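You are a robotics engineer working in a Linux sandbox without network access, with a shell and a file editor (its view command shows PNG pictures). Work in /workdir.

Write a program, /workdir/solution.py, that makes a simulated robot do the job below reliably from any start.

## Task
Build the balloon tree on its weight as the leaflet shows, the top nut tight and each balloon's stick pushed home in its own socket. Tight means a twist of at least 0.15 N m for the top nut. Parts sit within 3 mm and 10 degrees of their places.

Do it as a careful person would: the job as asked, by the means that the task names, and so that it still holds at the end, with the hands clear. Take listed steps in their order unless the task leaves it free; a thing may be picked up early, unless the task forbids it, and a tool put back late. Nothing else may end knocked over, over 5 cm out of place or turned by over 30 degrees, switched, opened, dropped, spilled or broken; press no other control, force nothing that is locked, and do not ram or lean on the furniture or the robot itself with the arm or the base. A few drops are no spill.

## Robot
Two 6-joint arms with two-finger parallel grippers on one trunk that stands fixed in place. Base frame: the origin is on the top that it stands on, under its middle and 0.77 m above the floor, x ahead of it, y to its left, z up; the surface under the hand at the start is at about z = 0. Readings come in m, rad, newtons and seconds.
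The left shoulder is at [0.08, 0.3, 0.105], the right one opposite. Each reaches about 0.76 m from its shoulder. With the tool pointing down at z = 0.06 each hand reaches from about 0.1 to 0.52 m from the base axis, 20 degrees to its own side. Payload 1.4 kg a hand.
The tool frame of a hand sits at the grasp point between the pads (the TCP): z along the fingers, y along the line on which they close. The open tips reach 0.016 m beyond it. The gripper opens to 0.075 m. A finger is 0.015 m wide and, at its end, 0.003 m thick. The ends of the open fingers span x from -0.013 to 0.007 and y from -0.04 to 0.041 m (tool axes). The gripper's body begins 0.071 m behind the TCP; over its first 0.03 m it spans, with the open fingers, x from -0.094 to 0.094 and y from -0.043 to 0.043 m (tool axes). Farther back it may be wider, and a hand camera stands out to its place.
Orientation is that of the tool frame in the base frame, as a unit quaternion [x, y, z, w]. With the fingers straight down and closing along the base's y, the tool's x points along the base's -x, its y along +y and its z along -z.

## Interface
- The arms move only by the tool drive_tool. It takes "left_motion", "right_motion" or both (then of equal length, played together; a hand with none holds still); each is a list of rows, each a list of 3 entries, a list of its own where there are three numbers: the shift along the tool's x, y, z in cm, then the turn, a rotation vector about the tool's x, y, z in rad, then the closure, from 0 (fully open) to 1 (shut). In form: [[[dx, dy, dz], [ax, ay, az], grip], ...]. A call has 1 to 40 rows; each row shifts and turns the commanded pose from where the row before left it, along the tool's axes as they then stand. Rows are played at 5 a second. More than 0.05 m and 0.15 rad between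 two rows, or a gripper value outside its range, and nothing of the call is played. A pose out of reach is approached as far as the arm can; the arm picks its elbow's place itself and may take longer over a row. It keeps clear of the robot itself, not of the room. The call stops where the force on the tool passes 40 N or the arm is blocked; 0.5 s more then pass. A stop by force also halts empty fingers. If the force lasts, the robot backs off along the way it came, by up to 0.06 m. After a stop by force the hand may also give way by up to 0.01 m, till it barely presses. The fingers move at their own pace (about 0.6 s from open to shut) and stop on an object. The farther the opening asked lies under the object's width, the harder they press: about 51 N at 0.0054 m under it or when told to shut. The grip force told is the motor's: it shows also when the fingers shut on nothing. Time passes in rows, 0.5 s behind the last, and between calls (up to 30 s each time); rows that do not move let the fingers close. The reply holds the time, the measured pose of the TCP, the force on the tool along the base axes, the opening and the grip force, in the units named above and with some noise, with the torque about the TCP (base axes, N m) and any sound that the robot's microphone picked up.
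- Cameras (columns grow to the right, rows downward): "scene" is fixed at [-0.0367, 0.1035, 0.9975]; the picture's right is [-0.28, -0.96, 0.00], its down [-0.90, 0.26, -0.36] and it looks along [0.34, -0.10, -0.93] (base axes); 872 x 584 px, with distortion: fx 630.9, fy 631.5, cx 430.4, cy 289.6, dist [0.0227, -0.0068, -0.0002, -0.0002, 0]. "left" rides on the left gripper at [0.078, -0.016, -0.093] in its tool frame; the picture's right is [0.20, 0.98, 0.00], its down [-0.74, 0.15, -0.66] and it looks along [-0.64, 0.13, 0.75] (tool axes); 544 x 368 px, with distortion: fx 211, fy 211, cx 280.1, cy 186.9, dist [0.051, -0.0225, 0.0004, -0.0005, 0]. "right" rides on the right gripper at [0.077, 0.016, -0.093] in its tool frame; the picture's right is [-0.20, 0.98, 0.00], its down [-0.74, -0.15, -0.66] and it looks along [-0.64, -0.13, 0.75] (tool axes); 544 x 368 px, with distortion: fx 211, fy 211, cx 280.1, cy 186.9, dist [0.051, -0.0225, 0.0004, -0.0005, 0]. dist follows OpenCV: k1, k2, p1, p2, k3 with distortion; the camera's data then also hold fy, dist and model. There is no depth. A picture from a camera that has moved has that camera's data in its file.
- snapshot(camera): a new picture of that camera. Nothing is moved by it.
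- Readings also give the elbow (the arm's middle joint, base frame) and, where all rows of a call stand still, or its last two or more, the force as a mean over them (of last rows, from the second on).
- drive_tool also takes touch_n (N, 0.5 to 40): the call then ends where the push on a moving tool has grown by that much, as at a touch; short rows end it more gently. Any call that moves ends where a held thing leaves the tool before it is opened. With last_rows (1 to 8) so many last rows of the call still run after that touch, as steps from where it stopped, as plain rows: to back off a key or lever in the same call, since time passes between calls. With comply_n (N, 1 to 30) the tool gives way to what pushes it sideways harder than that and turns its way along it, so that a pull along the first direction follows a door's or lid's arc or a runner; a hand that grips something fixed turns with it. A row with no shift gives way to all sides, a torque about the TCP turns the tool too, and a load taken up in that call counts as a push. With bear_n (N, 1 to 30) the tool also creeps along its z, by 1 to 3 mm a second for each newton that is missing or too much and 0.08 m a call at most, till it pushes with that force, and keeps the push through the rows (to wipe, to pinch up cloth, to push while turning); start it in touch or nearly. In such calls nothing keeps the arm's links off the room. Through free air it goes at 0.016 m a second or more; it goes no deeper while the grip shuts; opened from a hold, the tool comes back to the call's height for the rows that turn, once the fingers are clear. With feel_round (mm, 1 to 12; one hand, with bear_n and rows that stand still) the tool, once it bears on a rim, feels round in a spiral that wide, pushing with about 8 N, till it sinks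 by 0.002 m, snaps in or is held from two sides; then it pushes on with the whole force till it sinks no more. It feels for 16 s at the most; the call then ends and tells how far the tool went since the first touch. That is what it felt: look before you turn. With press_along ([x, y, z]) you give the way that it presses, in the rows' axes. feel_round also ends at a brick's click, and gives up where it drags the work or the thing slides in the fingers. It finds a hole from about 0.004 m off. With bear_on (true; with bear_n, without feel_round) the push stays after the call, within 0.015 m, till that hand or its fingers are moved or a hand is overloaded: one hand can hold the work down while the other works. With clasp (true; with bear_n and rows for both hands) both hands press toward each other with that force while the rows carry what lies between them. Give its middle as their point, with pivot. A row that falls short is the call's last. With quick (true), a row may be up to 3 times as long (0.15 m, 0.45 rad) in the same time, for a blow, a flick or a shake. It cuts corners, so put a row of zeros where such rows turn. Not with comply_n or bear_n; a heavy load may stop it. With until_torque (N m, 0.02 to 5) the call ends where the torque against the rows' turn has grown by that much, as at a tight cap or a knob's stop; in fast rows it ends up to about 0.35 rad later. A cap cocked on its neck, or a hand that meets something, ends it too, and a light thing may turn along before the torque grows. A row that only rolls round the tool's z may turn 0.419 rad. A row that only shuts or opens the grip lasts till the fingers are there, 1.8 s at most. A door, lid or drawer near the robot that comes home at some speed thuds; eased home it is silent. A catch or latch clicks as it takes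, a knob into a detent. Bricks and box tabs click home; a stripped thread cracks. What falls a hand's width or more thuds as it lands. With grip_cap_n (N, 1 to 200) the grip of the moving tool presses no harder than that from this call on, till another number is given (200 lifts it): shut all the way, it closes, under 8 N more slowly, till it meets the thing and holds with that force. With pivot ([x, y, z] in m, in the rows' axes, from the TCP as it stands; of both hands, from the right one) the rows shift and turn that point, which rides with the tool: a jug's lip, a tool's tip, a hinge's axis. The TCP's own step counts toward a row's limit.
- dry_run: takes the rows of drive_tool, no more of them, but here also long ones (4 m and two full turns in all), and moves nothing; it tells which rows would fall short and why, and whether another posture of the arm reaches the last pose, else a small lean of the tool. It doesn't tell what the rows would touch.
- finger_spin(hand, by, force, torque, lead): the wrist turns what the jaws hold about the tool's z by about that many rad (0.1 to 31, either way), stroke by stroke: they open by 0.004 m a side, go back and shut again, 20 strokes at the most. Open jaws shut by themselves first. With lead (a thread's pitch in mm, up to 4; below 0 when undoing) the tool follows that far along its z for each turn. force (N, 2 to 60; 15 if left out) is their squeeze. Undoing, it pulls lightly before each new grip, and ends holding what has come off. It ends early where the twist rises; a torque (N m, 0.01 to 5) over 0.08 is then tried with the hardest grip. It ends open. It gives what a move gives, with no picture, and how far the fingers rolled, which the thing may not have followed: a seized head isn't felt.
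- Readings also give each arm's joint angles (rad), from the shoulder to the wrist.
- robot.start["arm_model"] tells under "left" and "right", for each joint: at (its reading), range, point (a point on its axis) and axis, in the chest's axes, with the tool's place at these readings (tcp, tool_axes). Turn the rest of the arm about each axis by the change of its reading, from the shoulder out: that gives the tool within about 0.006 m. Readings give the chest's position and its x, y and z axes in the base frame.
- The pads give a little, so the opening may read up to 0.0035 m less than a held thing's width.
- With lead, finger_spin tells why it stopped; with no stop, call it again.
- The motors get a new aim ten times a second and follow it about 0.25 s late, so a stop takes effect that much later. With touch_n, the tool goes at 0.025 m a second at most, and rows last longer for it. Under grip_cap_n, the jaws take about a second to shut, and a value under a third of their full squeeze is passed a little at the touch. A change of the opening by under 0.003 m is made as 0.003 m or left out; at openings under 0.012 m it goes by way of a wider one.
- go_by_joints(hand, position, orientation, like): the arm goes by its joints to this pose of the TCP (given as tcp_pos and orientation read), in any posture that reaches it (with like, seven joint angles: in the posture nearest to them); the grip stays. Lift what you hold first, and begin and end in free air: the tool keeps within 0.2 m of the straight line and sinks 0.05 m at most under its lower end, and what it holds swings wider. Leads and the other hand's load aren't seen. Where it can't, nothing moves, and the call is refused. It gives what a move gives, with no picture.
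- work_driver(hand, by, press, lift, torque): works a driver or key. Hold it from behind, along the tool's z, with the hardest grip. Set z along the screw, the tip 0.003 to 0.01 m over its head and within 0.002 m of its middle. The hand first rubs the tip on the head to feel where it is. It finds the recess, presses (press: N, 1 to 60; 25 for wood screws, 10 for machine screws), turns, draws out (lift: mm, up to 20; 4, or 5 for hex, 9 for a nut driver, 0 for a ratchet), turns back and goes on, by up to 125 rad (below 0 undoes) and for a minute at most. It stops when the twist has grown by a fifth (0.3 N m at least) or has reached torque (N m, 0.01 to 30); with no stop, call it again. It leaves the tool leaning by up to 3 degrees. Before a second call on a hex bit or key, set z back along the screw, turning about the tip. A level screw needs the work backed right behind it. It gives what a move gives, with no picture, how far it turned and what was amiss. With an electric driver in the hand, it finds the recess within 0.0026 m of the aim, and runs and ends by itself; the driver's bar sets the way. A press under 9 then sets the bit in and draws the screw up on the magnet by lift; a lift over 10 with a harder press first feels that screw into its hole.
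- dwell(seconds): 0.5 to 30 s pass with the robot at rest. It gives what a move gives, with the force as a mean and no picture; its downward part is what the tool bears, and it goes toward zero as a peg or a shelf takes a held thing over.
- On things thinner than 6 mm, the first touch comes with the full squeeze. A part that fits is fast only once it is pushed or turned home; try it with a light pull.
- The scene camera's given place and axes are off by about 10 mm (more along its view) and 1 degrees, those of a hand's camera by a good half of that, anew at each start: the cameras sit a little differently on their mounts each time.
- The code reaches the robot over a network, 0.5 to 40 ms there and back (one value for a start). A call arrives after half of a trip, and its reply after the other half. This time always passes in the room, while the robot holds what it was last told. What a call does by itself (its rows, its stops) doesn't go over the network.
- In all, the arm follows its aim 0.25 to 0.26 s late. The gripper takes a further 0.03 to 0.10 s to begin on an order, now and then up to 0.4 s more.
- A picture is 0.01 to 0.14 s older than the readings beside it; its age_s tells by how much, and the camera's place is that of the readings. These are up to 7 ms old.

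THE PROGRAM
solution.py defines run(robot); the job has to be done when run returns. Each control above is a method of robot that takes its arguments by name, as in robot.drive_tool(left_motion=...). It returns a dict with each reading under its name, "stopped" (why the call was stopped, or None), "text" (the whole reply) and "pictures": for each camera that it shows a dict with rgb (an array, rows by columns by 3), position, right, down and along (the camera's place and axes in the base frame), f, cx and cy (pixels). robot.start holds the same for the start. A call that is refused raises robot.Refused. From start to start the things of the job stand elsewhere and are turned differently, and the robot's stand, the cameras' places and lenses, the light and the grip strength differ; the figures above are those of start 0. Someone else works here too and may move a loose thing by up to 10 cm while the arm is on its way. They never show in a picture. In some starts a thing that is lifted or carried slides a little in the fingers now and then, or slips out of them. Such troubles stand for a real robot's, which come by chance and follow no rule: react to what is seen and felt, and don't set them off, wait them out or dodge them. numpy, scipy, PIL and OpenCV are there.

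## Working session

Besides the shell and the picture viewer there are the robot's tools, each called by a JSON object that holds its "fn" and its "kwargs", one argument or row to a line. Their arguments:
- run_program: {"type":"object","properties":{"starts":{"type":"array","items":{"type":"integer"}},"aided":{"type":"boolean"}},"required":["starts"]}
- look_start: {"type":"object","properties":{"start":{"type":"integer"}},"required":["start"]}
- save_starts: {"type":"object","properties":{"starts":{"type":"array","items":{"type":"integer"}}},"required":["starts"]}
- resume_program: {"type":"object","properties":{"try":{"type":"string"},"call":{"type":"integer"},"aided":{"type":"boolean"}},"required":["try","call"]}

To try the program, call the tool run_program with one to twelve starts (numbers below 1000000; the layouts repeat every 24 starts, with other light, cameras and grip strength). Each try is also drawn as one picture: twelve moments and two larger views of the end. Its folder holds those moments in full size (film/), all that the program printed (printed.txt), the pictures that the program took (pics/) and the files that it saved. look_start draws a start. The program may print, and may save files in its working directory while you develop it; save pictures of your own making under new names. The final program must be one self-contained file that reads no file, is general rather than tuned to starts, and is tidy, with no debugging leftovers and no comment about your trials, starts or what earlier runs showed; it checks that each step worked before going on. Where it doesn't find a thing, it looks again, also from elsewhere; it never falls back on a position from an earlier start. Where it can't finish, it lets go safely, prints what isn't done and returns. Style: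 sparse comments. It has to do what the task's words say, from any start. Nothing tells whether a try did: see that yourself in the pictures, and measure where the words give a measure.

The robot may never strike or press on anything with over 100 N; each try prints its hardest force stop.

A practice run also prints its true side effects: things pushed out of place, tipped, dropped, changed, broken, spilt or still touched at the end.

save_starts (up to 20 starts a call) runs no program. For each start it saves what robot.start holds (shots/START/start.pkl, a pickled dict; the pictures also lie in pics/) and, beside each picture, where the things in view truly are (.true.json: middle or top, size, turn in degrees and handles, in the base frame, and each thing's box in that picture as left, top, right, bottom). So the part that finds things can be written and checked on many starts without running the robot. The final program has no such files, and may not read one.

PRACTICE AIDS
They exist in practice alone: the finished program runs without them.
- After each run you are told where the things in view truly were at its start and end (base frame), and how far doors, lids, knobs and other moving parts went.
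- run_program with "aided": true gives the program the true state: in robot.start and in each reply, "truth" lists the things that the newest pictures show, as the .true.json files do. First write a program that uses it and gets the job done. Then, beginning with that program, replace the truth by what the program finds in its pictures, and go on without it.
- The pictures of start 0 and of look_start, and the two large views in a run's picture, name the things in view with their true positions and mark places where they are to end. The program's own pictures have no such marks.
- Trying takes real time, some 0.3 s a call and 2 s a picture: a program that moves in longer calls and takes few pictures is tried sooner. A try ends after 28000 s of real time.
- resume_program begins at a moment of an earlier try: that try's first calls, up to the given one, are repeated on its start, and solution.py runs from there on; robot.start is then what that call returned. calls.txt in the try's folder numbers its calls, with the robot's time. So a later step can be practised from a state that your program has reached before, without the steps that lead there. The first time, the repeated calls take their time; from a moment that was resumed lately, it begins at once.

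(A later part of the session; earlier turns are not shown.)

View /workdir/v/a.png

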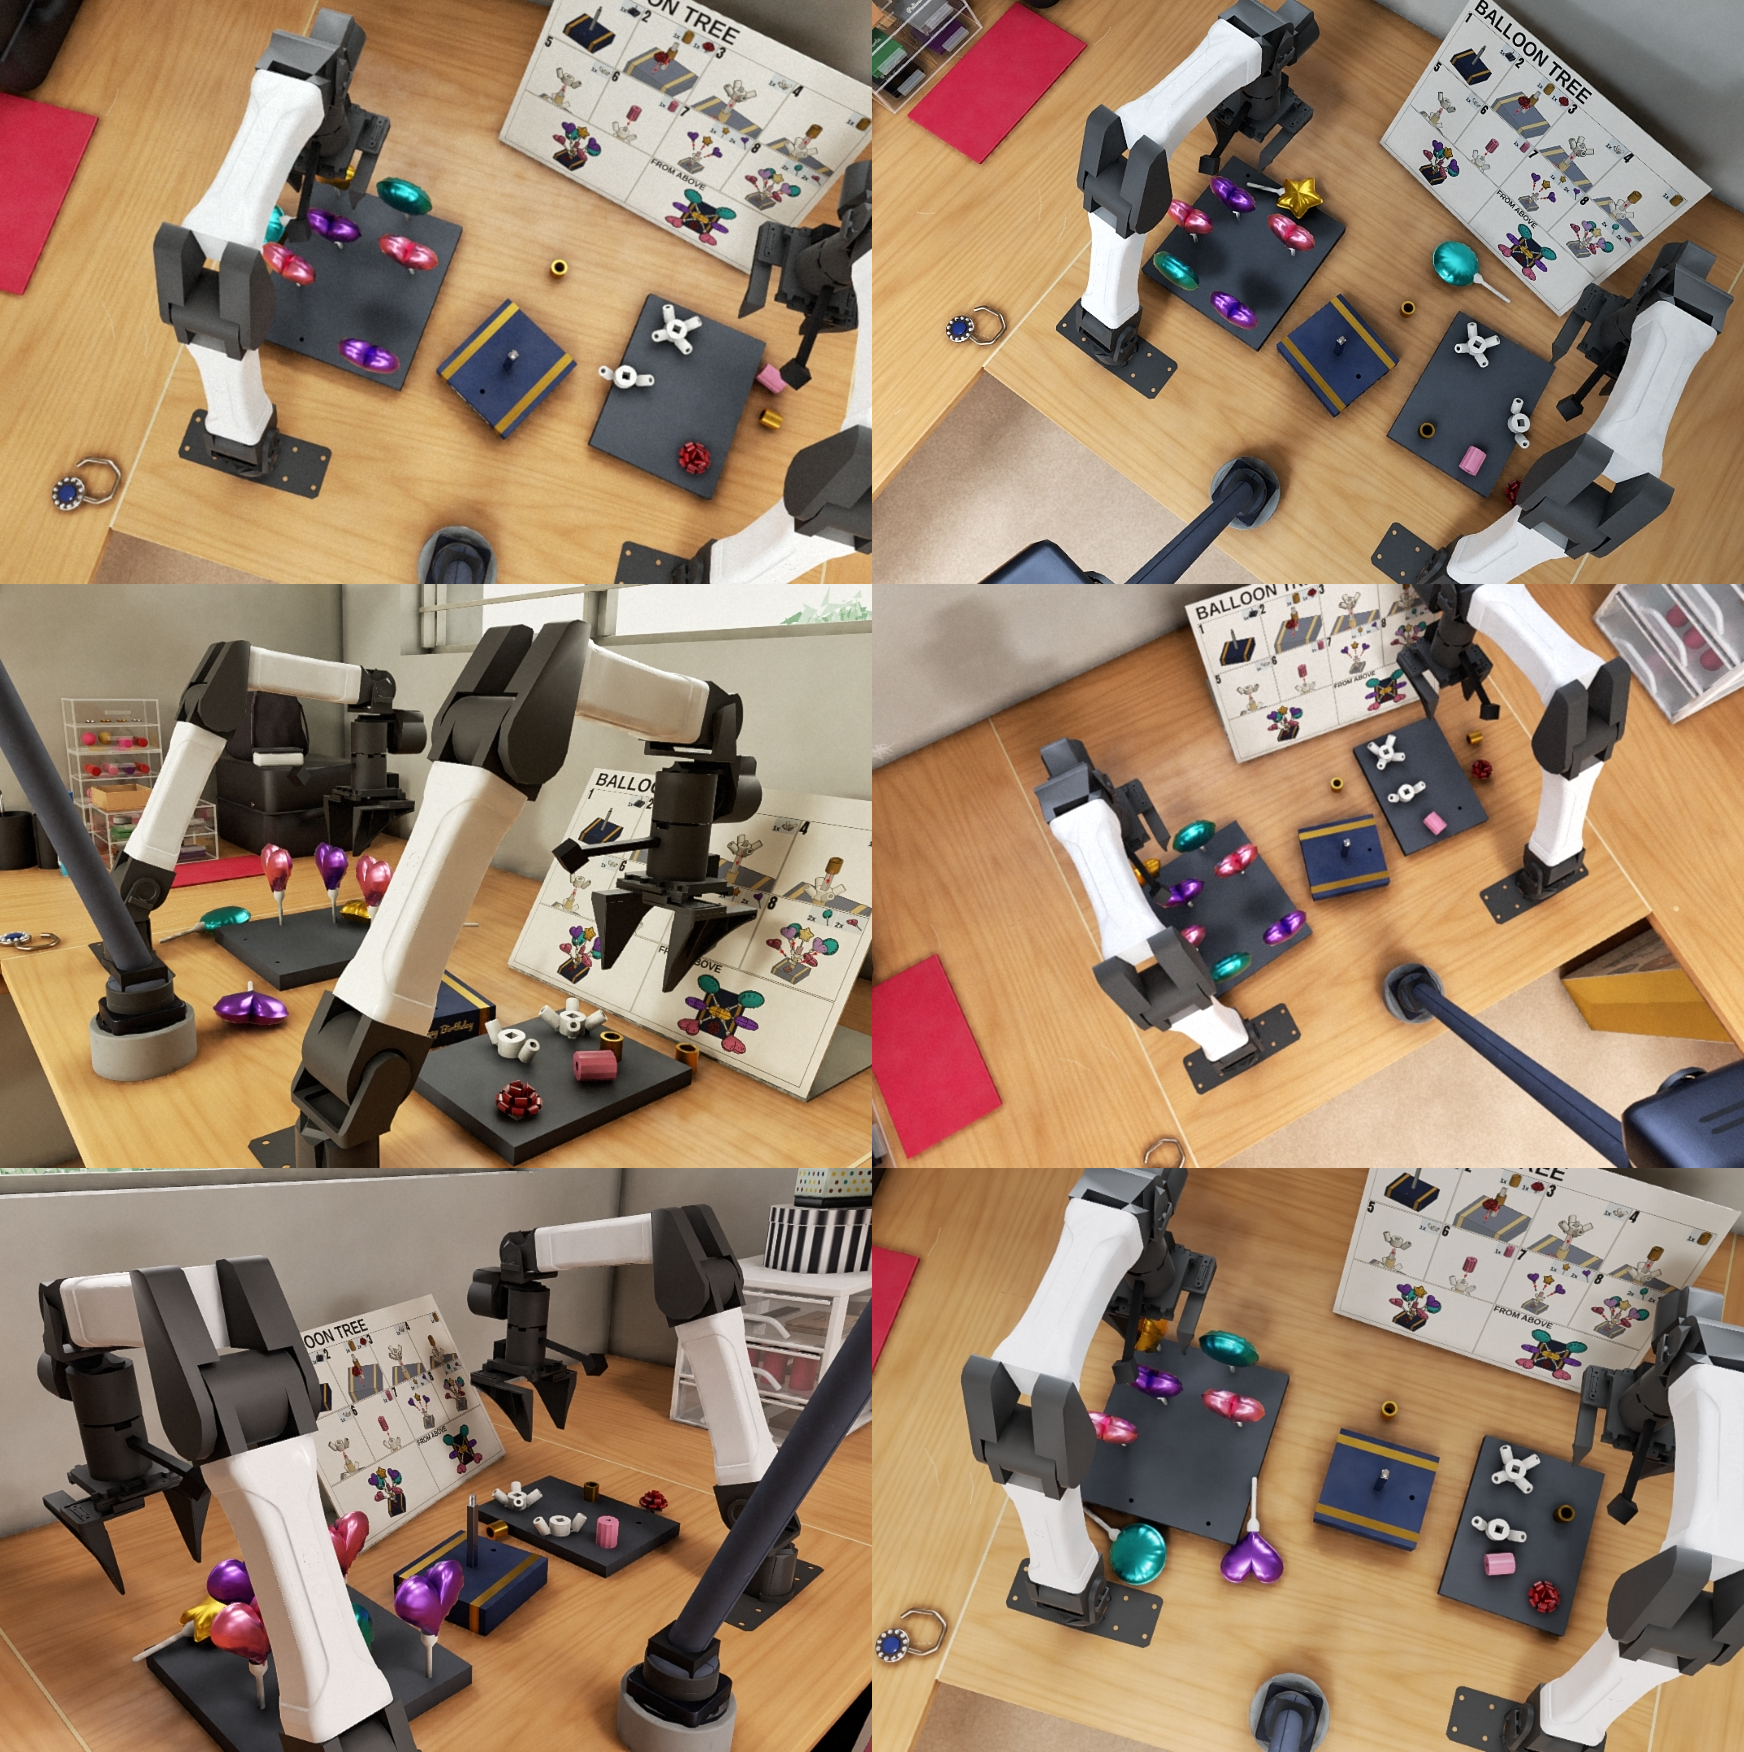

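View /workdir/v/b.png

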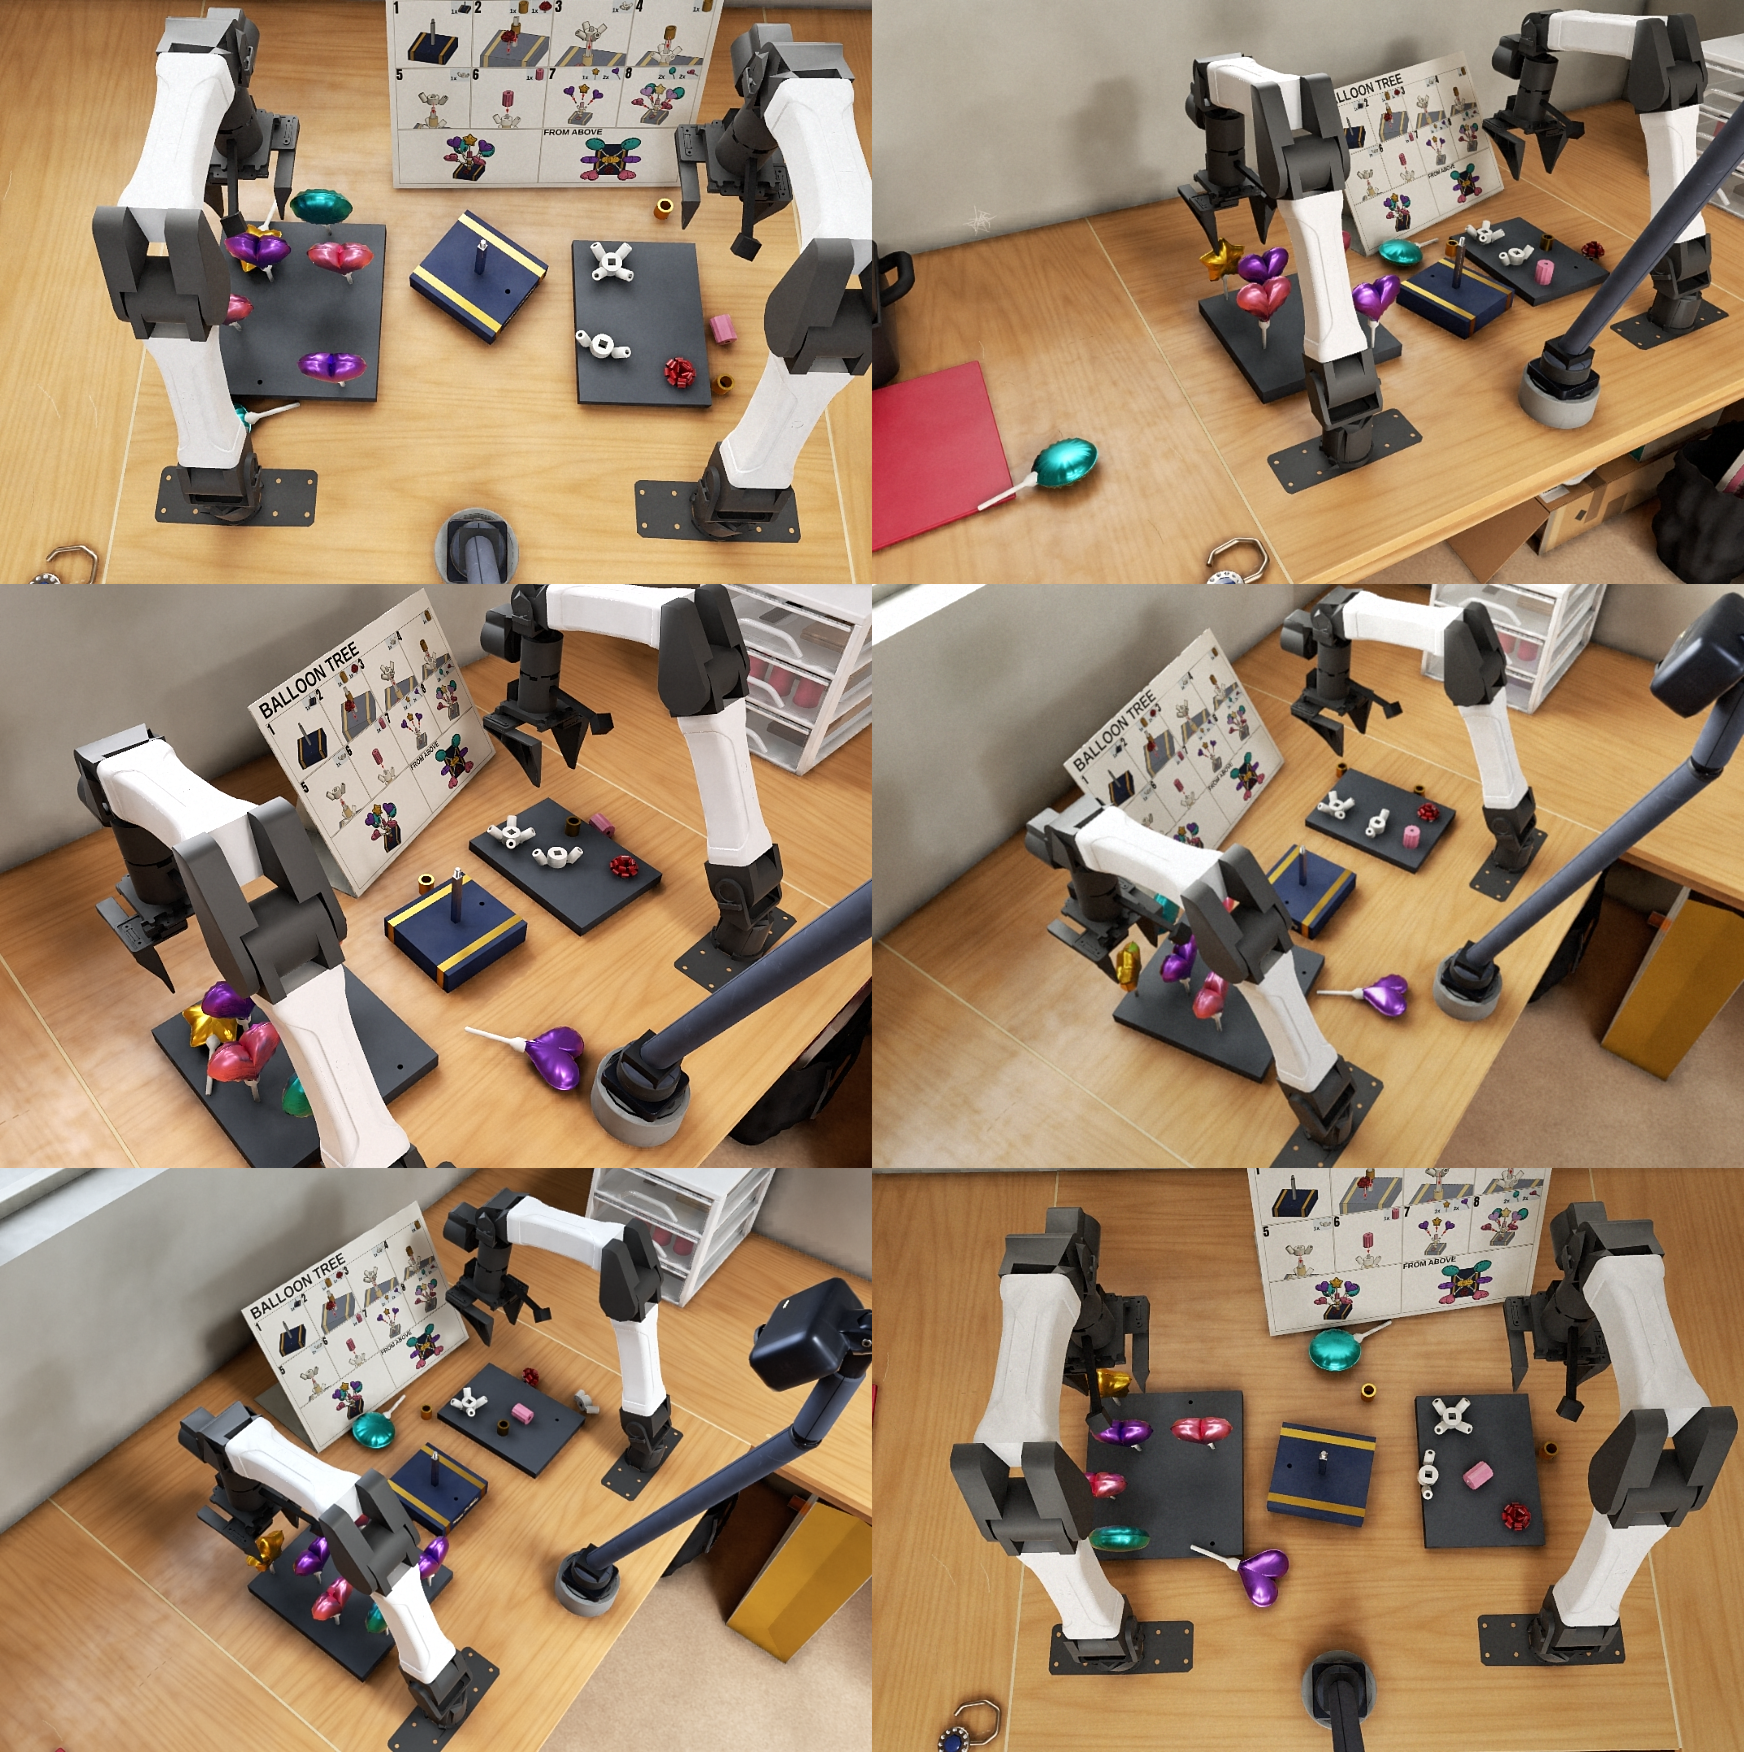

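View /workdir/v/c.png

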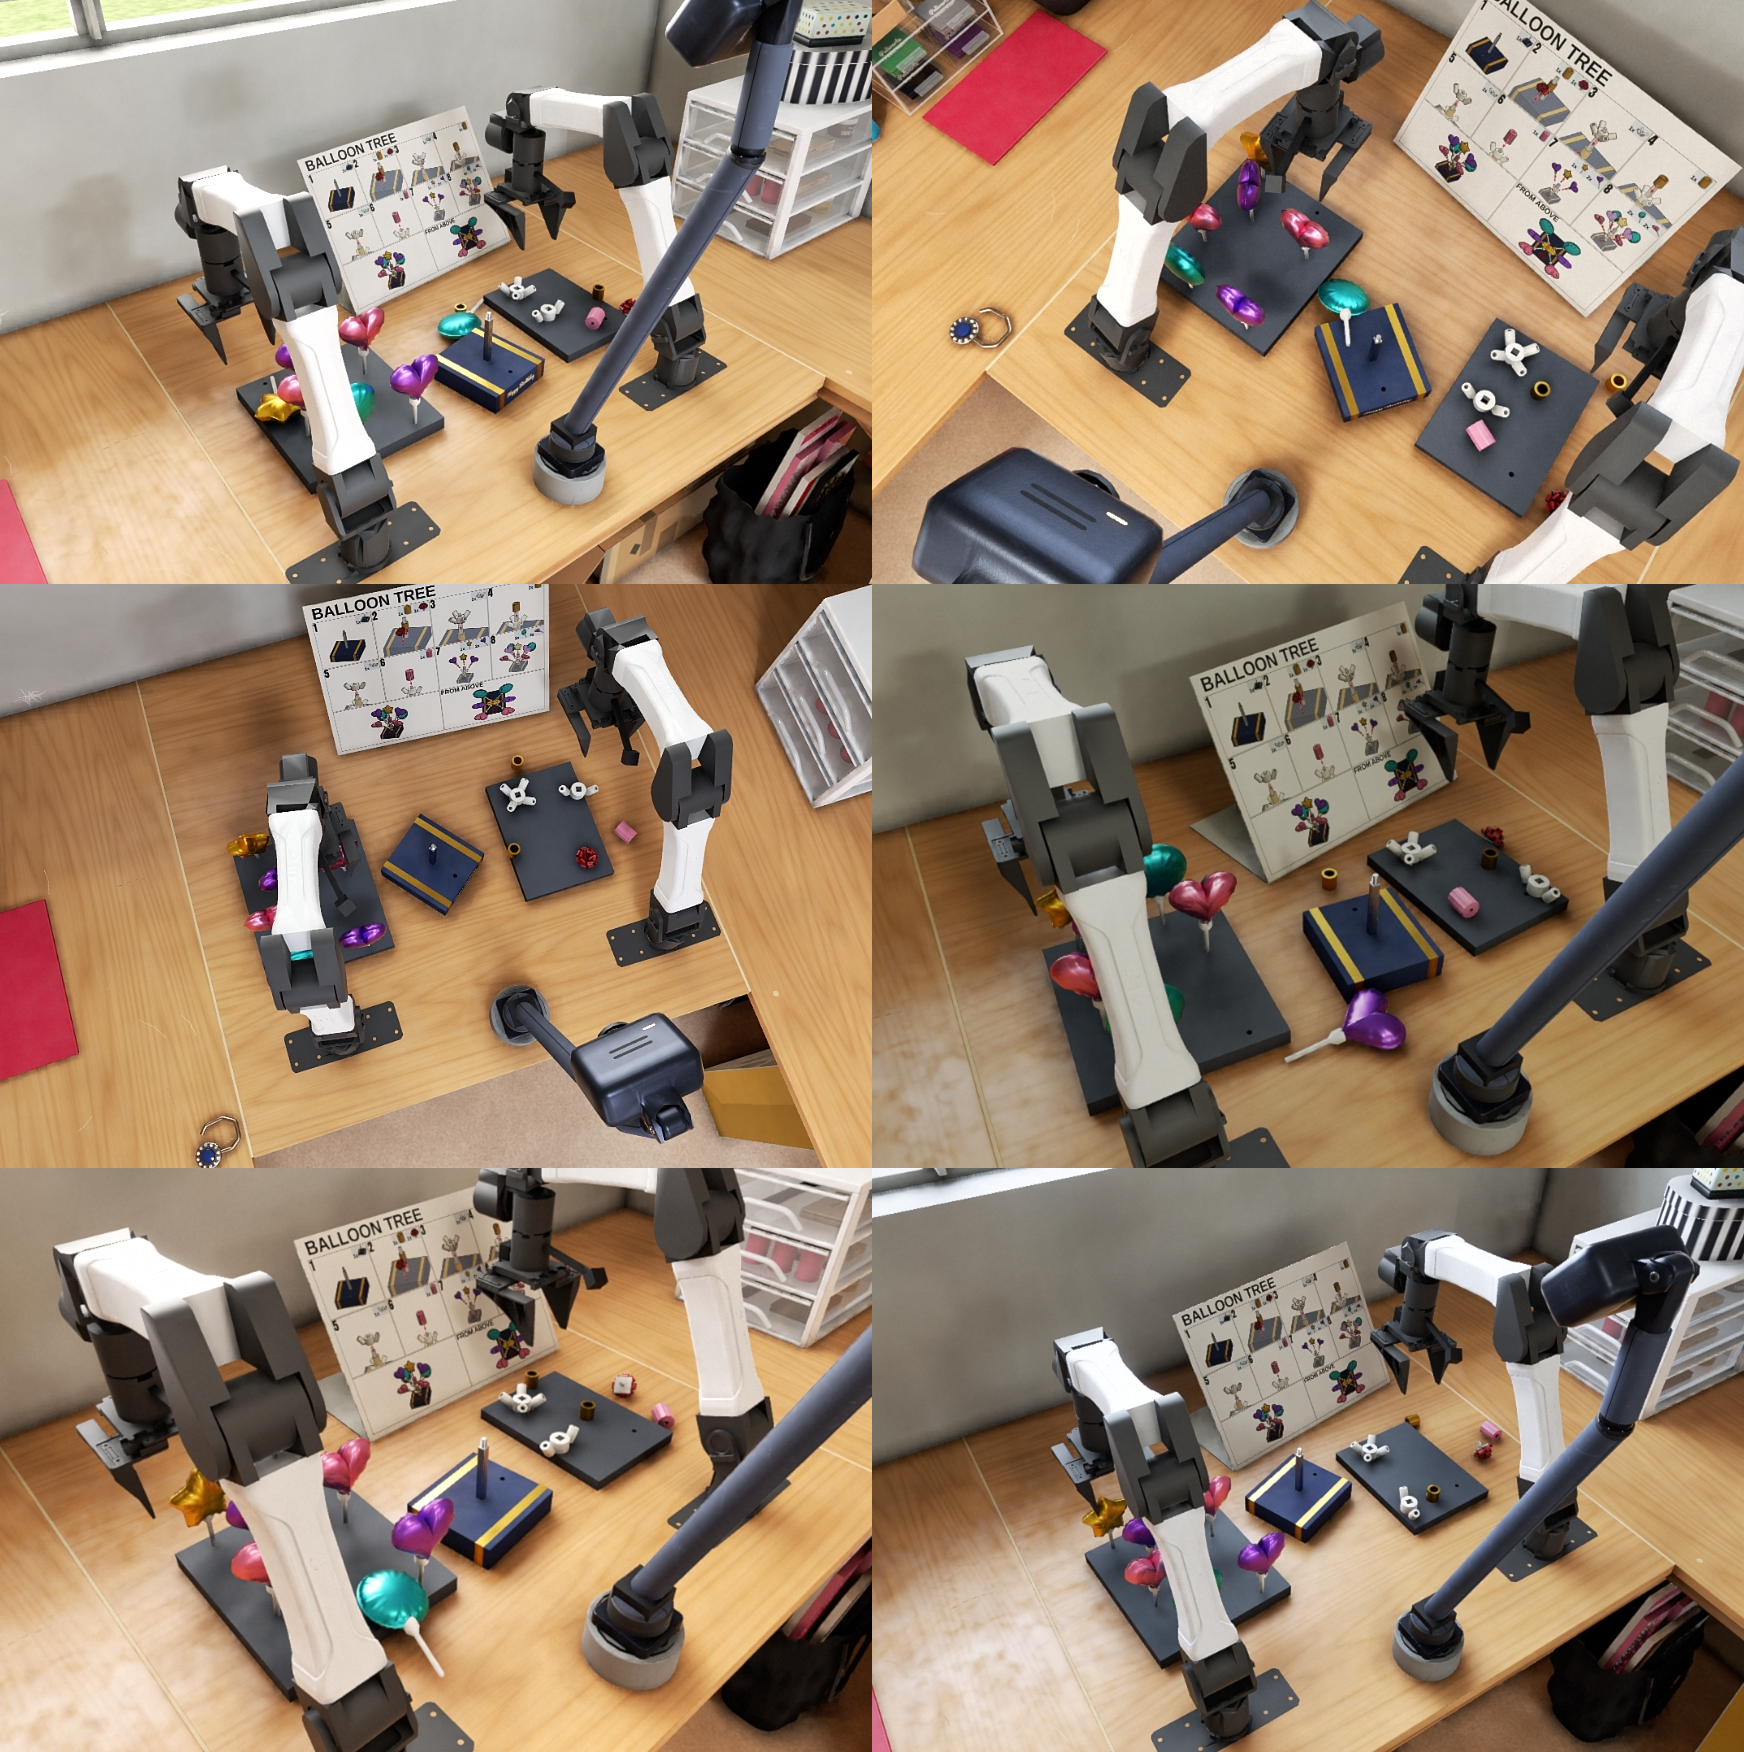

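```bash
cd /workdir; cat > truth.py <<'E'
import json,pickle
def truth(s):
    T={}
    for c in ['scene','left','right']:
        for t in json.load(open(f'/workdir/shots/{s}/pics/000_{c}.true.json'))['things']:
            T[(t['name'],tuple(t['centre']))]=t
    return [T[k] for k in sorted(T)]
E
python3 -c "
from truth import *
for s in [24,25,26,27,28,29,38]:
    d=pickle.load(open(f'shots/{s}/start.pkl','rb'))
    print('==',s,'cam',d['pictures']['scene']['position'],d['pictures']['scene']['f'],d['left_tcp_pos'],d['right_tcp_pos'], d['pictures']['left']['f'],d['pictures']['left']['dist'],d['pictures']['left']['rgb'].shape,d['pictures']['scene']['rgb'].shape)
    for t in truth(s):
        if 'balloon' in t['name'] and t['tilt']<6 and t['name'] not in('balloon weight','balloon block'): continue
        print('   ',t['name'][:14].ljust(14),t['centre'],t['yaw'],t['tilt'])
import numpy as np
from scipy.spatial.transform import Rotation as Ro
np.set_printoptions(precision=4,suppress=True,linewidth=200)
for s in range(10):
    d=pickle.load(open(f'shots/{s}/start.pkl','rb'))
    for h in ['left','right']:
        p=d['pictures'][h]; R=Ro.from_quat(d[h+'_orientation']).as_matrix()
        print(s,h,R.T@(p['position']-d[h+'_tcp_pos']),R.T@p['along'],R.T@p['right'],p['f'],p['cx'],p['cy'],p['dist'][:2])
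"
```

```text
== 24 cam [-0.4611  0.5282  0.9848] 779.6 [0.398, 0.2958, 0.1357] [0.3979, -0.2951, 0.1308] 211.0 [ 0.051  -0.0225  0.0004 -0.0005  0.    ] (368, 544, 3) (584, 872, 3)
    balloon block  [0.31, 0.238, 0.011] -86.0 0
    balloon weight [0.358, -0.004, 0.064] 22.0 0
    four-socket hu [0.381, -0.173, 0.032] -88.0 0
    hub board      [0.307, -0.212, 0.009] -88.0 0
    pegged bow     [0.281, -0.364, 0.018] -58.0 129
    spacer sleeve  [0.231, -0.2, 0.03] -76.0 0
    spacer sleeve  [0.426, -0.311, 0.011] -8.0 90
    teal round bal [0.445, 0.217, 0.034] 135.0 83
    top nut        [0.32, -0.419, 0.013] -88.0 90
    two-socket hub [0.233, -0.148, 0.031] 161.0 0
== 25 cam [0.0052 0.2536 1.4366] 779.6 [0.3078, 0.2958, 0.1478] [0.3976, -0.2938, 0.1252] 211.0 [ 0.051  -0.0225  0.0004 -0.0005  0.    ] (368, 544, 3) (584, 872, 3)
    balloon block  [0.301, 0.294, 0.011] -87.0 0
    balloon weight [0.243, 0.037, 0.064] 21.0 0
    four-socket hu [0.385, -0.123, 0.032] -87.0 0
    hub board      [0.313, -0.164, 0.009] -87.0 0
    pegged bow     [0.244, -0.319, 0.02] 79.0 180
    purple heart b [0.183, 0.144, 0.011] 110.0 83
    spacer sleeve  [0.351, -0.222, 0.03] 69.0 0
    spacer sleeve  [0.39, 0.013, 0.012] 105.0 0
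    top nut        [0.299, -0.277, 0.013] -27.0 90
    two-socket hub [0.268, -0.172, 0.031] 20.0 4
== 26 cam [0.116  0.0218 1.0656] 756.5 [0.3971, 0.2942, 0.131] [0.398, -0.2938, 0.1249] 211.0 [ 0.051  -0.0225  0.0004 -0.0005  0.    ] (368, 544, 3) (584, 872, 3)
    balloon block  [0.31, 0.246, 0.011] -90.0 0
    balloon weight [0.252, 0.028, 0.064] -9.0 0
    four-socket hu [0.38, -0.181, 0.032] -90.0 0
    gold star ball [0.471, 0.365, 0.012] -173.0 82
    hub board      [0.305, -0.218, 0.009] -90.0 0
    pegged bow     [0.229, -0.318, 0.016] 63.0 39
    spacer sleeve  [0.254, -0.146, 0.03] -49.0 0
    spacer sleeve  [0.386, -0.297, 0.03] -2.0 0
    top nut        [0.339, -0.327, 0.013] -107.0 90
    two-socket hub [0.31, -0.197, 0.031] -67.0 0
== 27 cam [ 0.0465 -0.1376  1.0099] 685.6 [0.3981, 0.2946, 0.1266] [0.3975, -0.2944, 0.1209] 211.0 [ 0.051  -0.0225  0.0004 -0.0005  0.    ] (368, 544, 3) (584, 872, 3)
    balloon block  [0.315, 0.236, 0.011] -88.0 0
    balloon weight [0.371, 0.0, 0.064] -166.0 0
    four-socket hu [0.38, -0.181, 0.032] -90.0 0
    gold star ball [0.449, 0.351, 0.021] 145.0 100
    hub board      [0.305, -0.218, 0.009] -90.0 0
    pegged bow     [0.23, -0.263, 0.025] -90.0 0
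    spacer sleeve  [0.235, -0.194, 0.03] 77.0 0
    spacer sleeve  [0.443, -0.237, 0.012] 152.0 0
    top nut        [0.257, -0.148, 0.031] -5.0 90
    two-socket hub [0.298, -0.149, 0.03] 91.0 2
== 28 cam [-0.0345 -0.3499  0.8837] 615.2 [0.2986, 0.242, 0.1195] [0.3981, -0.2938, 0.1261] 211.0 [ 0.051  -0.0225  0.0004 -0.0005  0.    ] (368, 544, 3) (584, 872, 3)
    balloon block  [0.311, 0.296, 0.011] -90.0 0
    balloon weight [0.329, 0.049, 0.064] -13.0 0
    four-socket hu [0.38, -0.127, 0.032] -87.0 0
    gold star ball [0.403, 0.317, 0.034] -159.0 82
    hub board      [0.307, -0.168, 0.009] -87.0 0
    pegged bow     [0.235, -0.217, 0.025] -87.0 0
    spacer sleeve  [0.284, -0.215, 0.03] -177.0 0
    spacer sleeve  [0.449, -0.033, 0.012] -147.0 0
    teal round bal [0.169, 0.33, 0.021] -45.0 98
    two-socket hub [0.303, -0.1, 0.03] 79.0 1
== 29 cam [0.0665 0.5866 0.8897] 640.3 [0.3119, 0.296, 0.1409] [0.3985, -0.2947, 0.1248] 211.0 [ 0.051  -0.0225  0.0004 -0.0005  0.    ] (368, 544, 3) (584, 872, 3)
    balloon block  [0.316, 0.294, 0.011] -91.0 0
    balloon weight [0.338, 0.057, 0.064] 14.0 0
    four-socket hu [0.393, -0.11, 0.032] -89.0 0
    hub board      [0.319, -0.148, 0.009] -89.0 0
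    pegged bow     [0.245, -0.195, 0.025] -89.0 0
    purple heart b [0.176, 0.154, 0.011] 2.0 83
    spacer sleeve  [0.237, -0.275, 0.012] -51.0 0
    spacer sleeve  [0.392, -0.22, 0.03] 57.0 0
    top nut        [0.238, -0.113, 0.035] -89.0 0
    two-socket hub [0.303, -0.145, 0.031] 100.0 0
== 38 cam [-0.0278 -0.6916  1.218 ] 779.6 [0.3987, 0.2967, 0.1358] [0.3969, -0.2941, 0.1308] 211.0 [ 0.051  -0.0225  0.0004 -0.0005  0.    ] (368, 544, 3) (584, 872, 3)
    balloon block  [0.31, 0.246, 0.011] -90.0 0
    balloon weight [0.256, -0.021, 0.064] 106.0 0
    four-socket hu [0.38, -0.181, 0.032] -90.0 0
    hub board      [0.305, -0.218, 0.009] -90.0 0
    pegged bow     [0.255, -0.328, 0.02] 36.0 0
    spacer sleeve  [0.305, -0.263, 0.03] -90.0 0
    spacer sleeve  [0.391, -0.118, 0.012] -7.0 0
    teal round bal [0.182, 0.66, 0.014] 11.0 87
    teal round bal [0.425, -0.055, 0.012] -167.0 83
0 left [ 0.0788 -0.0161 -0.0939] [-0.6438  0.132   0.7536] [0.2016 0.9794 0.0007] 211.0 280.1 186.9 [ 0.051  -0.0225]
0 right [ 0.0794  0.0151 -0.0927] [-0.6431 -0.133   0.7541] [-0.2027  0.9792 -0.0002] 211.0 280.1 186.9 [ 0.051  -0.0225]
1 left [ 0.0787 -0.0157 -0.0937] [-0.6439  0.1343  0.7532] [ 0.2038  0.979  -0.0005] 211.0 280.1 186.9 [ 0.051  -0.0225]
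1 right [ 0.0794  0.0165 -0.0929] [-0.6422 -0.1319  0.7551] [-0.2023  0.9794 -0.0011] 211.0 280.1 186.9 [ 0.051  -0.0225]
2 left [ 0.0766 -0.0161 -0.0939] [-0.6419  0.1325  0.7553] [0.203  0.9793 0.0007] 211.0 280.1 186.9 [ 0.051  -0.0225]
2 right [ 0.076   0.017  -0.0928] [-0.6423 -0.1337  0.7546] [-0.2039  0.9791 -0.0001] 211.0 280.1 186.9 [ 0.051  -0.0225]
3 left [ 0.0769 -0.0166 -0.0938] [-0.6433  0.1332  0.7539] [0.2031 0.9792 0.0004] 211.0 280.1 186.9 [ 0.051  -0.0225]
3 right [ 0.0761  0.0149 -0.0928] [-0.6446 -0.131   0.7533] [-0.201   0.9795 -0.0017] 211.0 280.1 186.9 [ 0.051  -0.0225]
4 left [ 0.077  -0.0161 -0.0941] [-0.6428  0.1333  0.7543] [ 0.2026  0.9793 -0.0004] 211.0 280.1 186.9 [ 0.051  -0.0225]
4 right [ 0.0758  0.016  -0.0929] [-0.6425 -0.1338  0.7545] [-0.2033  0.9791  0.0007] 211.0 280.1 186.9 [ 0.051  -0.0225]
5 left [ 0.0769 -0.0152 -0.0941] [-0.6431  0.1316  0.7544] [0.2021 0.9793 0.0013] 211.0 280.1 186.9 [ 0.051  -0.0225]
5 right [ 0.0773  0.0177 -0.0929] [-0.6434 -0.1345  0.7537] [-0.2037  0.9792  0.0009] 211.0 280.1 186.9 [ 0.051  -0.0225]
6 left [ 0.0784 -0.0157 -0.0937] [-0.6427  0.1314  0.7547] [ 0.2     0.9797 -0.0003] 211.0 280.1 186.9 [ 0.051  -0.0225]
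6 right [ 0.079   0.0162 -0.0929] [-0.6418 -0.1345  0.755 ] [-0.205   0.9787 -0.    ] 211.0 280.1 186.9 [ 0.051  -0.0225]
7 left [ 0.0772 -0.0158 -0.0936] [-0.6423  0.1348  0.7545] [ 0.2049  0.9788 -0.0004] 211.0 280.1 186.9 [ 0.051  -0.0225]
7 right [ 0.0768  0.0175 -0.093 ] [-0.6427 -0.1329  0.7545] [-0.2031  0.9792 -0.0006] 211.0 280.1 186.9 [ 0.051  -0.0225]
8 left [ 0.0768 -0.017  -0.094 ] [-0.6402  0.1327  0.7568] [0.2031 0.9792 0.0002] 211.0 280.1 186.9 [ 0.051  -0.0225]
8 right [ 0.076   0.015  -0.0929] [-0.6405 -0.1342  0.7562] [-0.2034  0.9791  0.0015] 211.0 280.1 186.9 [ 0.051  -0.0225]
9 left [ 0.0768 -0.0155 -0.0939] [-0.6432  0.1343  0.7538] [ 0.2033  0.9792 -0.001 ] 211.0 280.1 186.9 [ 0.051  -0.0225]
9 right [ 0.0765  0.0174 -0.0928] [-0.6438 -0.1312  0.7537] [-0.2013  0.9796 -0.0014] 211.0 280.1 186.9 [ 0.051  -0.0225]
```

```bash
cd /workdir; cat > solution.py <<'E'
import numpy as np, time, os, sys
from scipy.spatial.transform import Rotation as Ro
np.set_printoptions(precision=4,suppress=True,linewidth=200)
def run(robot):
    print(os.getcwd(), os.listdir('.'), [a for a in dir(robot) if a[0]!='_'])
    print({k:v for k,v in robot.start.items() if k=='truth'})
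    def show(r,h='right'):
        print(r['t'],r[h+'_tcp_pos'],r[h+'_orientation'],r[h+'_joint angles'],r[h+'_ft_force'],r['stopped'],list(r.get('pictures',{})),round(time.time()-t0,2))
    t0=time.time()
    show(robot.start)
    r=robot.drive_tool(right_motion=[[[0,0,0],[0,0,0],0]]*2); show(r); print(r['text']); print([k for k in r])
    r=robot.drive_tool(right_motion=[[[0,0,0],[0,0,0],0]]*2); show(r)
    r=robot.drive_tool(right_motion=[[[1,0,0],[0,0,0],0]]*5); show(r)
    r=robot.drive_tool(right_motion=[[[0,0,0],[0,0,0],0]]*2); show(r)
    for i in range(4):
        r=robot.drive_tool(right_motion=[[[0,0.1,0],[0,0,0],0]]); show(r)
    for i in range(4):
        r=robot.drive_tool(right_motion=[[[0,0,-0.1],[0,0,0],0]]); show(r)
    r=robot.dry_run(right_motion=[[[0,0,-20],[0,0,0],0]]); print(r)
    r=robot.dry_run(right_motion=[[[0,0,0],[0,0,3],0]]); print(r)
    r=robot.snapshot(camera='right'); print(r.keys(), r['text'],time.time()-t0)
    r=robot.dwell(seconds=0.5); show(r); print(r['text'])
    r=robot.go_by_joints(hand='right',position=[0.35,-0.15,0.2],orientation=list(Ro.from_euler('y',150,degrees=True).as_quat())); show(r); print(r['text'])
    r=robot.snapshot(camera='right')
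E
```

```text
(no output)
```

{"fn": "run_program", "kwargs": {
  "starts": [0],
  "aided": true
}}

```text
start 0: the program ran to its end; ended at 13 s after 18 calls; force stops 0; side effects: none; picture: runs/004_start0/film.png
truly, at the start (base frame, m): balloon weight middle [0.358, -0.004, 0.064], turned 22.0 degrees; pegged bow middle [0.281, -0.364, 0.018], turned -58.0 degrees; spacer sleeve middle [0.231, -0.2, 0.03], turned -76.0 degrees; four-socket hub middle [0.381, -0.173, 0.032], turned -88.0 degrees; spacer sleeve middle [0.426, -0.311, 0.011], turned -8.0 degrees; two-socket hub middle [0.233, -0.148, 0.031], turned 161.0 degrees; pink heart balloon middle [0.266, 0.308, 0.073], turned -86.0 degrees; pink heart balloon middle [0.351, 0.169, 0.073], turned -86.0 degrees; teal round balloon middle [0.198, 0.267, 0.076], turned -86.0 degrees; teal round balloon middle [0.445, 0.217, 0.034], turned 135.0 degrees; purple heart balloon middle [0.206, 0.159, 0.073], turned -86.0 degrees; purple heart balloon middle [0.341, 0.278, 0.073], turned -86.0 degrees; gold star balloon middle [0.412, 0.316, 0.07], turned -85.0 degrees; top nut middle [0.32, -0.419, 0.013], turned -88.0 degrees; balloon block middle [0.31, 0.238, 0.011], turned -86.0 degrees; hub board middle [0.307, -0.212, 0.009], turned -88.0 degrees
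truly, at the end (base frame, m): balloon weight middle [0.358, -0.004, 0.064], turned 22.0 degrees; pegged bow middle [0.281, -0.364, 0.018], turned -58.0 degrees; spacer sleeve middle [0.231, -0.2, 0.03], turned -76.0 degrees; four-socket hub middle [0.381, -0.173, 0.032], turned -88.0 degrees; spacer sleeve middle [0.426, -0.311, 0.011], turned -8.0 degrees; two-socket hub middle [0.233, -0.148, 0.031], turned 161.0 degrees; pink heart balloon middle [0.266, 0.308, 0.073], turned -86.0 degrees; pink heart balloon middle [0.351, 0.169, 0.073], turned -86.0 degrees; teal round balloon middle [0.198, 0.267, 0.076], turned -86.0 degrees; teal round balloon middle [0.445, 0.217, 0.034], turned 135.0 degrees; purple heart balloon middle [0.206, 0.159, 0.073], turned -86.0 degrees; purple heart balloon middle [0.341, 0.278, 0.073], turned -86.0 degrees; gold star balloon middle [0.412, 0.316, 0.07], turned -85.0 degrees; top nut middle [0.32, -0.419, 0.013], turned -88.0 degrees; balloon block middle [0.31, 0.238, 0.011], turned -86.0 degrees; hub board middle [0.307, -0.212, 0.009], turned -88.0 degrees
oot_top_z': [0.003, 0.143]}, {'name': 'gold star balloon', 'centre': [0.412, 0.316, 0.07], 'size': [0.075, 0.032, 0.131], 'yaw': -85.0, 'tilt': 1, 'foot_top_z': [0.003, 0.136]}, {'name': 'top nut', 'centre': [0.32, -0.419, 0.013], 'size': [0.026, 0.026, 0.034], 'yaw': -88.0, 'tilt': 90, 'foot_top_z': [-0.001, 0.027]}, {'name': 'hub board', 'centre': [0.307, -0.212, 0.009], 'size': [0.17, 0.23, 0.018], 'yaw': -88.0, 'tilt': 0, 'foot_top_z': [0.0, 0.018]}, {'name': 'balloon block', 'centre': [0.31, 0.238, 0.011], 'size': [0.23, 0.25, 0.022], 'yaw': -86.0, 'tilt': 0, 'foot_top_z': [0.0, 0.022]}], 'pictures': {}}
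dict_keys(['stopped', 'text', 'taken', 'truth', 'pictures']) taken 6.760784864425659
11.5 [0.3481, -0.293, 0.1282] [0.001, 1.0, 0.004, -0.011] [0.016, 0.251, 0.0, 1.534, 1.381, 1.562, 0.017] [3.6, -0.7, -0.8] None [] 7.2
t: 11.5
left_tcp_pos: [0.3982, 0.2958, 0.1355]
left_orientation: [0.0, 1.0, -0.003, 0.004]
left_ft_force: [-0.2, -1.0, 0.3]
left_mean force: [0.14, -0.06, -0.05]
left_wrist_torque: [0.03, 0.0, 0.02]
left_finger_gap: 0.0749
left_grip_force: 0.1
left_joint angles: [0.009, 0.428, 0.0, 1.26, 1.445, 1.566, 0.009]
left_elbow: [0.189, 0.2991, 0.3451]
right_tcp_pos: [0.3481, -0.293, 0.1282]
right_orientation: [0.001, 1.0, 0.004, -0.011]
right_ft_force: [3.6, -0.7, -0.8]
right_mean force: [3.38, -0.88, -0.64]
right_wrist_torque: [0.04, -0.02, 0.04]
right_finger_gap: 0.0749
right_grip_force: 0.0
right_joint angles: [0.016, 0.251, 0.0, 1.534, 1.381, 1.562, 0.017]
right_elbow: [0.146, -0.299, 0.361]
chest position: [0.0, -0.0001, 0.1049]
chest axes: [[1.0, 0.0, 0.0], [0.0, 1.0, 0.0], [0.0, 0.0, 1.0]]
12.6 [0.345, -0.1496, 0.2017] [-0.027, 0.97, 0.007, 0.241] [0.543, -0.028, 0.0, 1.569, 1.161, 1.791, 0.436] [3.5, 2.1, 5.0] None [] 7.84
t: 12.6
left_tcp_pos: [0.3982, 0.2958, 0.1355]
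left_orientation: [0.0, 1.0, -0.003, 0.004]
left_ft_force: [-0.3, -0.6, -0.8]
left_wrist_torque: [0.01, 0.02, 0.0]
left_finger_gap: 0.0749
left_grip_force: 0.1
left_joint angles: [0.009, 0.428, 0.0, 1.26, 1.445, 1.566, 0.009]
left_elbow: [0.189, 0.2991, 0.3451]
right_tcp_pos: [0.345, -0.1496, 0.2017]
right_orientation: [-0.027, 0.97, 0.007, 0.241]
right_ft_force: [3.5, 2.1, 5.0]
right_wrist_torque: [-0.07, 0.1, 0.07]
right_finger_gap: 0.0749
right_grip_force: 0.1
right_joint angles: [0.543, -0.028, 0.0, 1.569, 1.161, 1.791, 0.436]
right_elbow: [0.071, -0.2939, 0.3691]
chest position: [0.0, -0.0001, 0.1049]
chest axes: [[1.0, 0.0, 0.0], [0.0, 1.0, 0.0], [0.0, 0.0, 1.0]]
```

```bash
cd /workdir; ls -R runs/004_start0 | head -40; cut -c1-420 runs/004_start0/printed.txt | grep -v '^left_\|^right_\|^chest' | head -40; cat runs/004_start0/calls.txt | head -30
```

```text
runs/004_start0:
calls.txt
film
film.png
pics
printed.txt
solution.py

runs/004_start0/film:
00_0s.png
01_0s.png
02_5s.png
03_5s.png
04_5s.png
05_5s.png
06_10s.png
07_10s.png
08_10s.png
09_10s.png
10_13s.png
11_13s.png

runs/004_start0/pics:
000_left.json
000_left.png
000_right.json
000_right.png
000_scene.json
000_scene.png
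017_right.json
017_right.png
020_right.json
020_right.png
/workdir/runs/004_start0 ['.link', 'solution.py', 'printed.txt', 'pics'] ['Refused', 'start']
{'truth': [{'name': 'balloon weight', 'centre': [0.358, -0.004, 0.064], 'size': [0.13, 0.14, 0.128], 'yaw': 22.0, 'tilt': 0, 'foot_top_z': [0.0, 0.128]}, {'name': 'pegged bow', 'centre': [0.281, -0.364, 0.018], 'size': [0.04, 0.038, 0.039], 'yaw': -58.0, 'tilt': 129, 'foot_top_z': [-0.015, 0.052]}, {'name': 'spacer sleeve', 'centre': [0.231, -0.2, 0.03], 'size': [0.022, 0.022, 0.023], 'yaw': -76.0, 'tilt': 0, 'foot_t
0.0 [0.3977, -0.2948, 0.1304] [0.002, 1.0, 0.004, -0.002] [0.009, 0.436, 0.0, 1.269, 1.438, 1.562, 0.012] [-0.6, 0.0, -0.1] None ['scene', 'right', 'left'] 0.0
1.0 [0.3978, -0.2946, 0.1303] [0.002, 1.0, 0.004, -0.002] [0.01, 0.436, 0.0, 1.269, 1.438, 1.562, 0.012] [0.1, -0.3, 0.2] None [] 0.5
t: 1.0
right joints allow a turn about the tool's z of: [2.094, -2.094]
['stopped', 'text', 't', 'left_tcp_pos', 'left_orientation', 'left_ft_force', 'left_mean force', 'left_wrist_torque', 'left_finger_gap', 'left_grip_force', 'left_joint angles', 'left_elbow', 'right_tcp_pos', 'right_orientation', 'right_ft_force', 'right_mean force', 'right_wrist_torque', 'right_finger_gap', 'right_grip_force', 'right_joint angles', 'right_elbow', "right joints allow a turn about the tool's z of", 'ch
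1.9 [0.3978, -0.2946, 0.1303] [0.002, 1.0, 0.004, -0.002] [0.01, 0.436, 0.0, 1.269, 1.438, 1.562, 0.012] [0.1, 0.4, -0.1] None [] 1.02
3.5 [0.348, -0.2948, 0.1294] [0.002, 1.0, 0.004, -0.013] [0.01, 0.253, 0.0, 1.527, 1.388, 1.562, 0.014] [6.6, -0.2, 2.2] None [] 1.83
4.4 [0.3487, -0.2944, 0.1278] [0.002, 1.0, 0.004, -0.01] [0.01, 0.251, 0.0, 1.534, 1.377, 1.562, 0.014] [8.3, -0.3, 3.1] None [] 2.4
5.1 [0.3484, -0.294, 0.1279] [0.001, 1.0, 0.004, -0.011] [0.014, 0.251, 0.0, 1.534, 1.379, 1.562, 0.014] [7.3, 0.3, 1.7] None [] 2.8
5.9 [0.3484, -0.2936, 0.1279] [0.0, 1.0, 0.004, -0.011] [0.014, 0.251, 0.0, 1.534, 1.379, 1.562, 0.014] [6.6, -0.2, 1.5] None [] 3.57
6.6 [0.3485, -0.2934, 0.1279] [0.0, 1.0, 0.004, -0.011] [0.016, 0.251, 0.0, 1.534, 1.379, 1.562, 0.016] [6.2, 0.0, 2.8] None [] 3.92
7.4 [0.3485, -0.2933, 0.1279] [0.001, 1.0, 0.004, -0.011] [0.016, 0.251, 0.0, 1.534, 1.379, 1.562, 0.017] [5.6, -0.8, 1.5] None [] 4.32
8.1 [0.3484, -0.2932, 0.128] [0.001, 1.0, 0.004, -0.011] [0.016, 0.251, 0.0, 1.534, 1.379, 1.562, 0.017] [5.6, -0.4, 0.4] None [] 4.7
8.8 [0.3483, -0.2932, 0.128] [0.001, 1.0, 0.004, -0.011] [0.016, 0.251, 0.0, 1.534, 1.379, 1.562, 0.017] [4.7, -1.5, -0.7] None [] 5.08
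9.6 [0.3481, -0.2931, 0.1281] [0.001, 1.0, 0.004, -0.011] [0.016, 0.251, 0.0, 1.534, 1.381, 1.562, 0.017] [3.2, -1.8, 0.9] None [] 5.43
10.3 [0.3481, -0.2931, 0.1282] [0.001, 1.0, 0.004, -0.011] [0.016, 0.251, 0.0, 1.534, 1.381, 1.562, 0.017] [3.4, -1.4, -0.7] None [] 5.78
{'stopped': None, 'text': 'right hand would fall short: row 1 (row 1: joint 4 at its end (1 is at the shoulder); short by 0.164 m and 0.0 rad; no clear posture reaches the last pose from here)', 'right hand would fall short': 'row 1 (row 1: joint 4 at its end (1 is at the shoulder); short by 0.164 m and 0.0 rad; no clear posture reaches the last pose from here)', 'truth': [{'name': 'balloon weight', 'centre': [0.358,
{'stopped': None, 'text': 'right hand would fall short: row 1 (row 1: joint 6 at its end (1 is at the shoulder); short by 0.001 m and 0.838 rad; no clear posture reaches the last pose from here)', 'right hand would fall short': 'row 1 (row 1: joint 6 at its end (1 is at the shoulder); short by 0.001 m and 0.838 rad; no clear posture reaches the last pose from here)', 'truth': [{'name': 'balloon weight', 'centre': [0.
dict_keys(['stopped', 'text', 'taken', 'truth', 'pictures']) taken 6.760784864425659
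11.5 [0.3481, -0.293, 0.1282] [0.001, 1.0, 0.004, -0.011] [0.016, 0.251, 0.0, 1.534, 1.381, 1.562, 0.017] [3.6, -0.7, -0.8] None [] 7.2
t: 11.5
12.6 [0.345, -0.1496, 0.2017] [-0.027, 0.97, 0.007, 0.241] [0.543, -0.028, 0.0, 1.569, 1.161, 1.791, 0.436] [3.5, 2.1, 5.0] None [] 7.84
t: 12.6
1 1.0 s drive_tool
2 1.9 s drive_tool
3 3.5 s drive_tool
4 4.4 s drive_tool
5 5.1 s drive_tool
6 5.9 s drive_tool
7 6.6 s drive_tool
8 7.4 s drive_tool
9 8.1 s drive_tool
10 8.8 s drive_tool
11 9.6 s drive_tool
12 10.3 s drive_tool
13 10.4 s dry_run
14 10.4 s dry_run
15 10.4 s snapshot
16 11.5 s dwell
17 12.6 s go_by_joints
18 12.6 s snapshot
```

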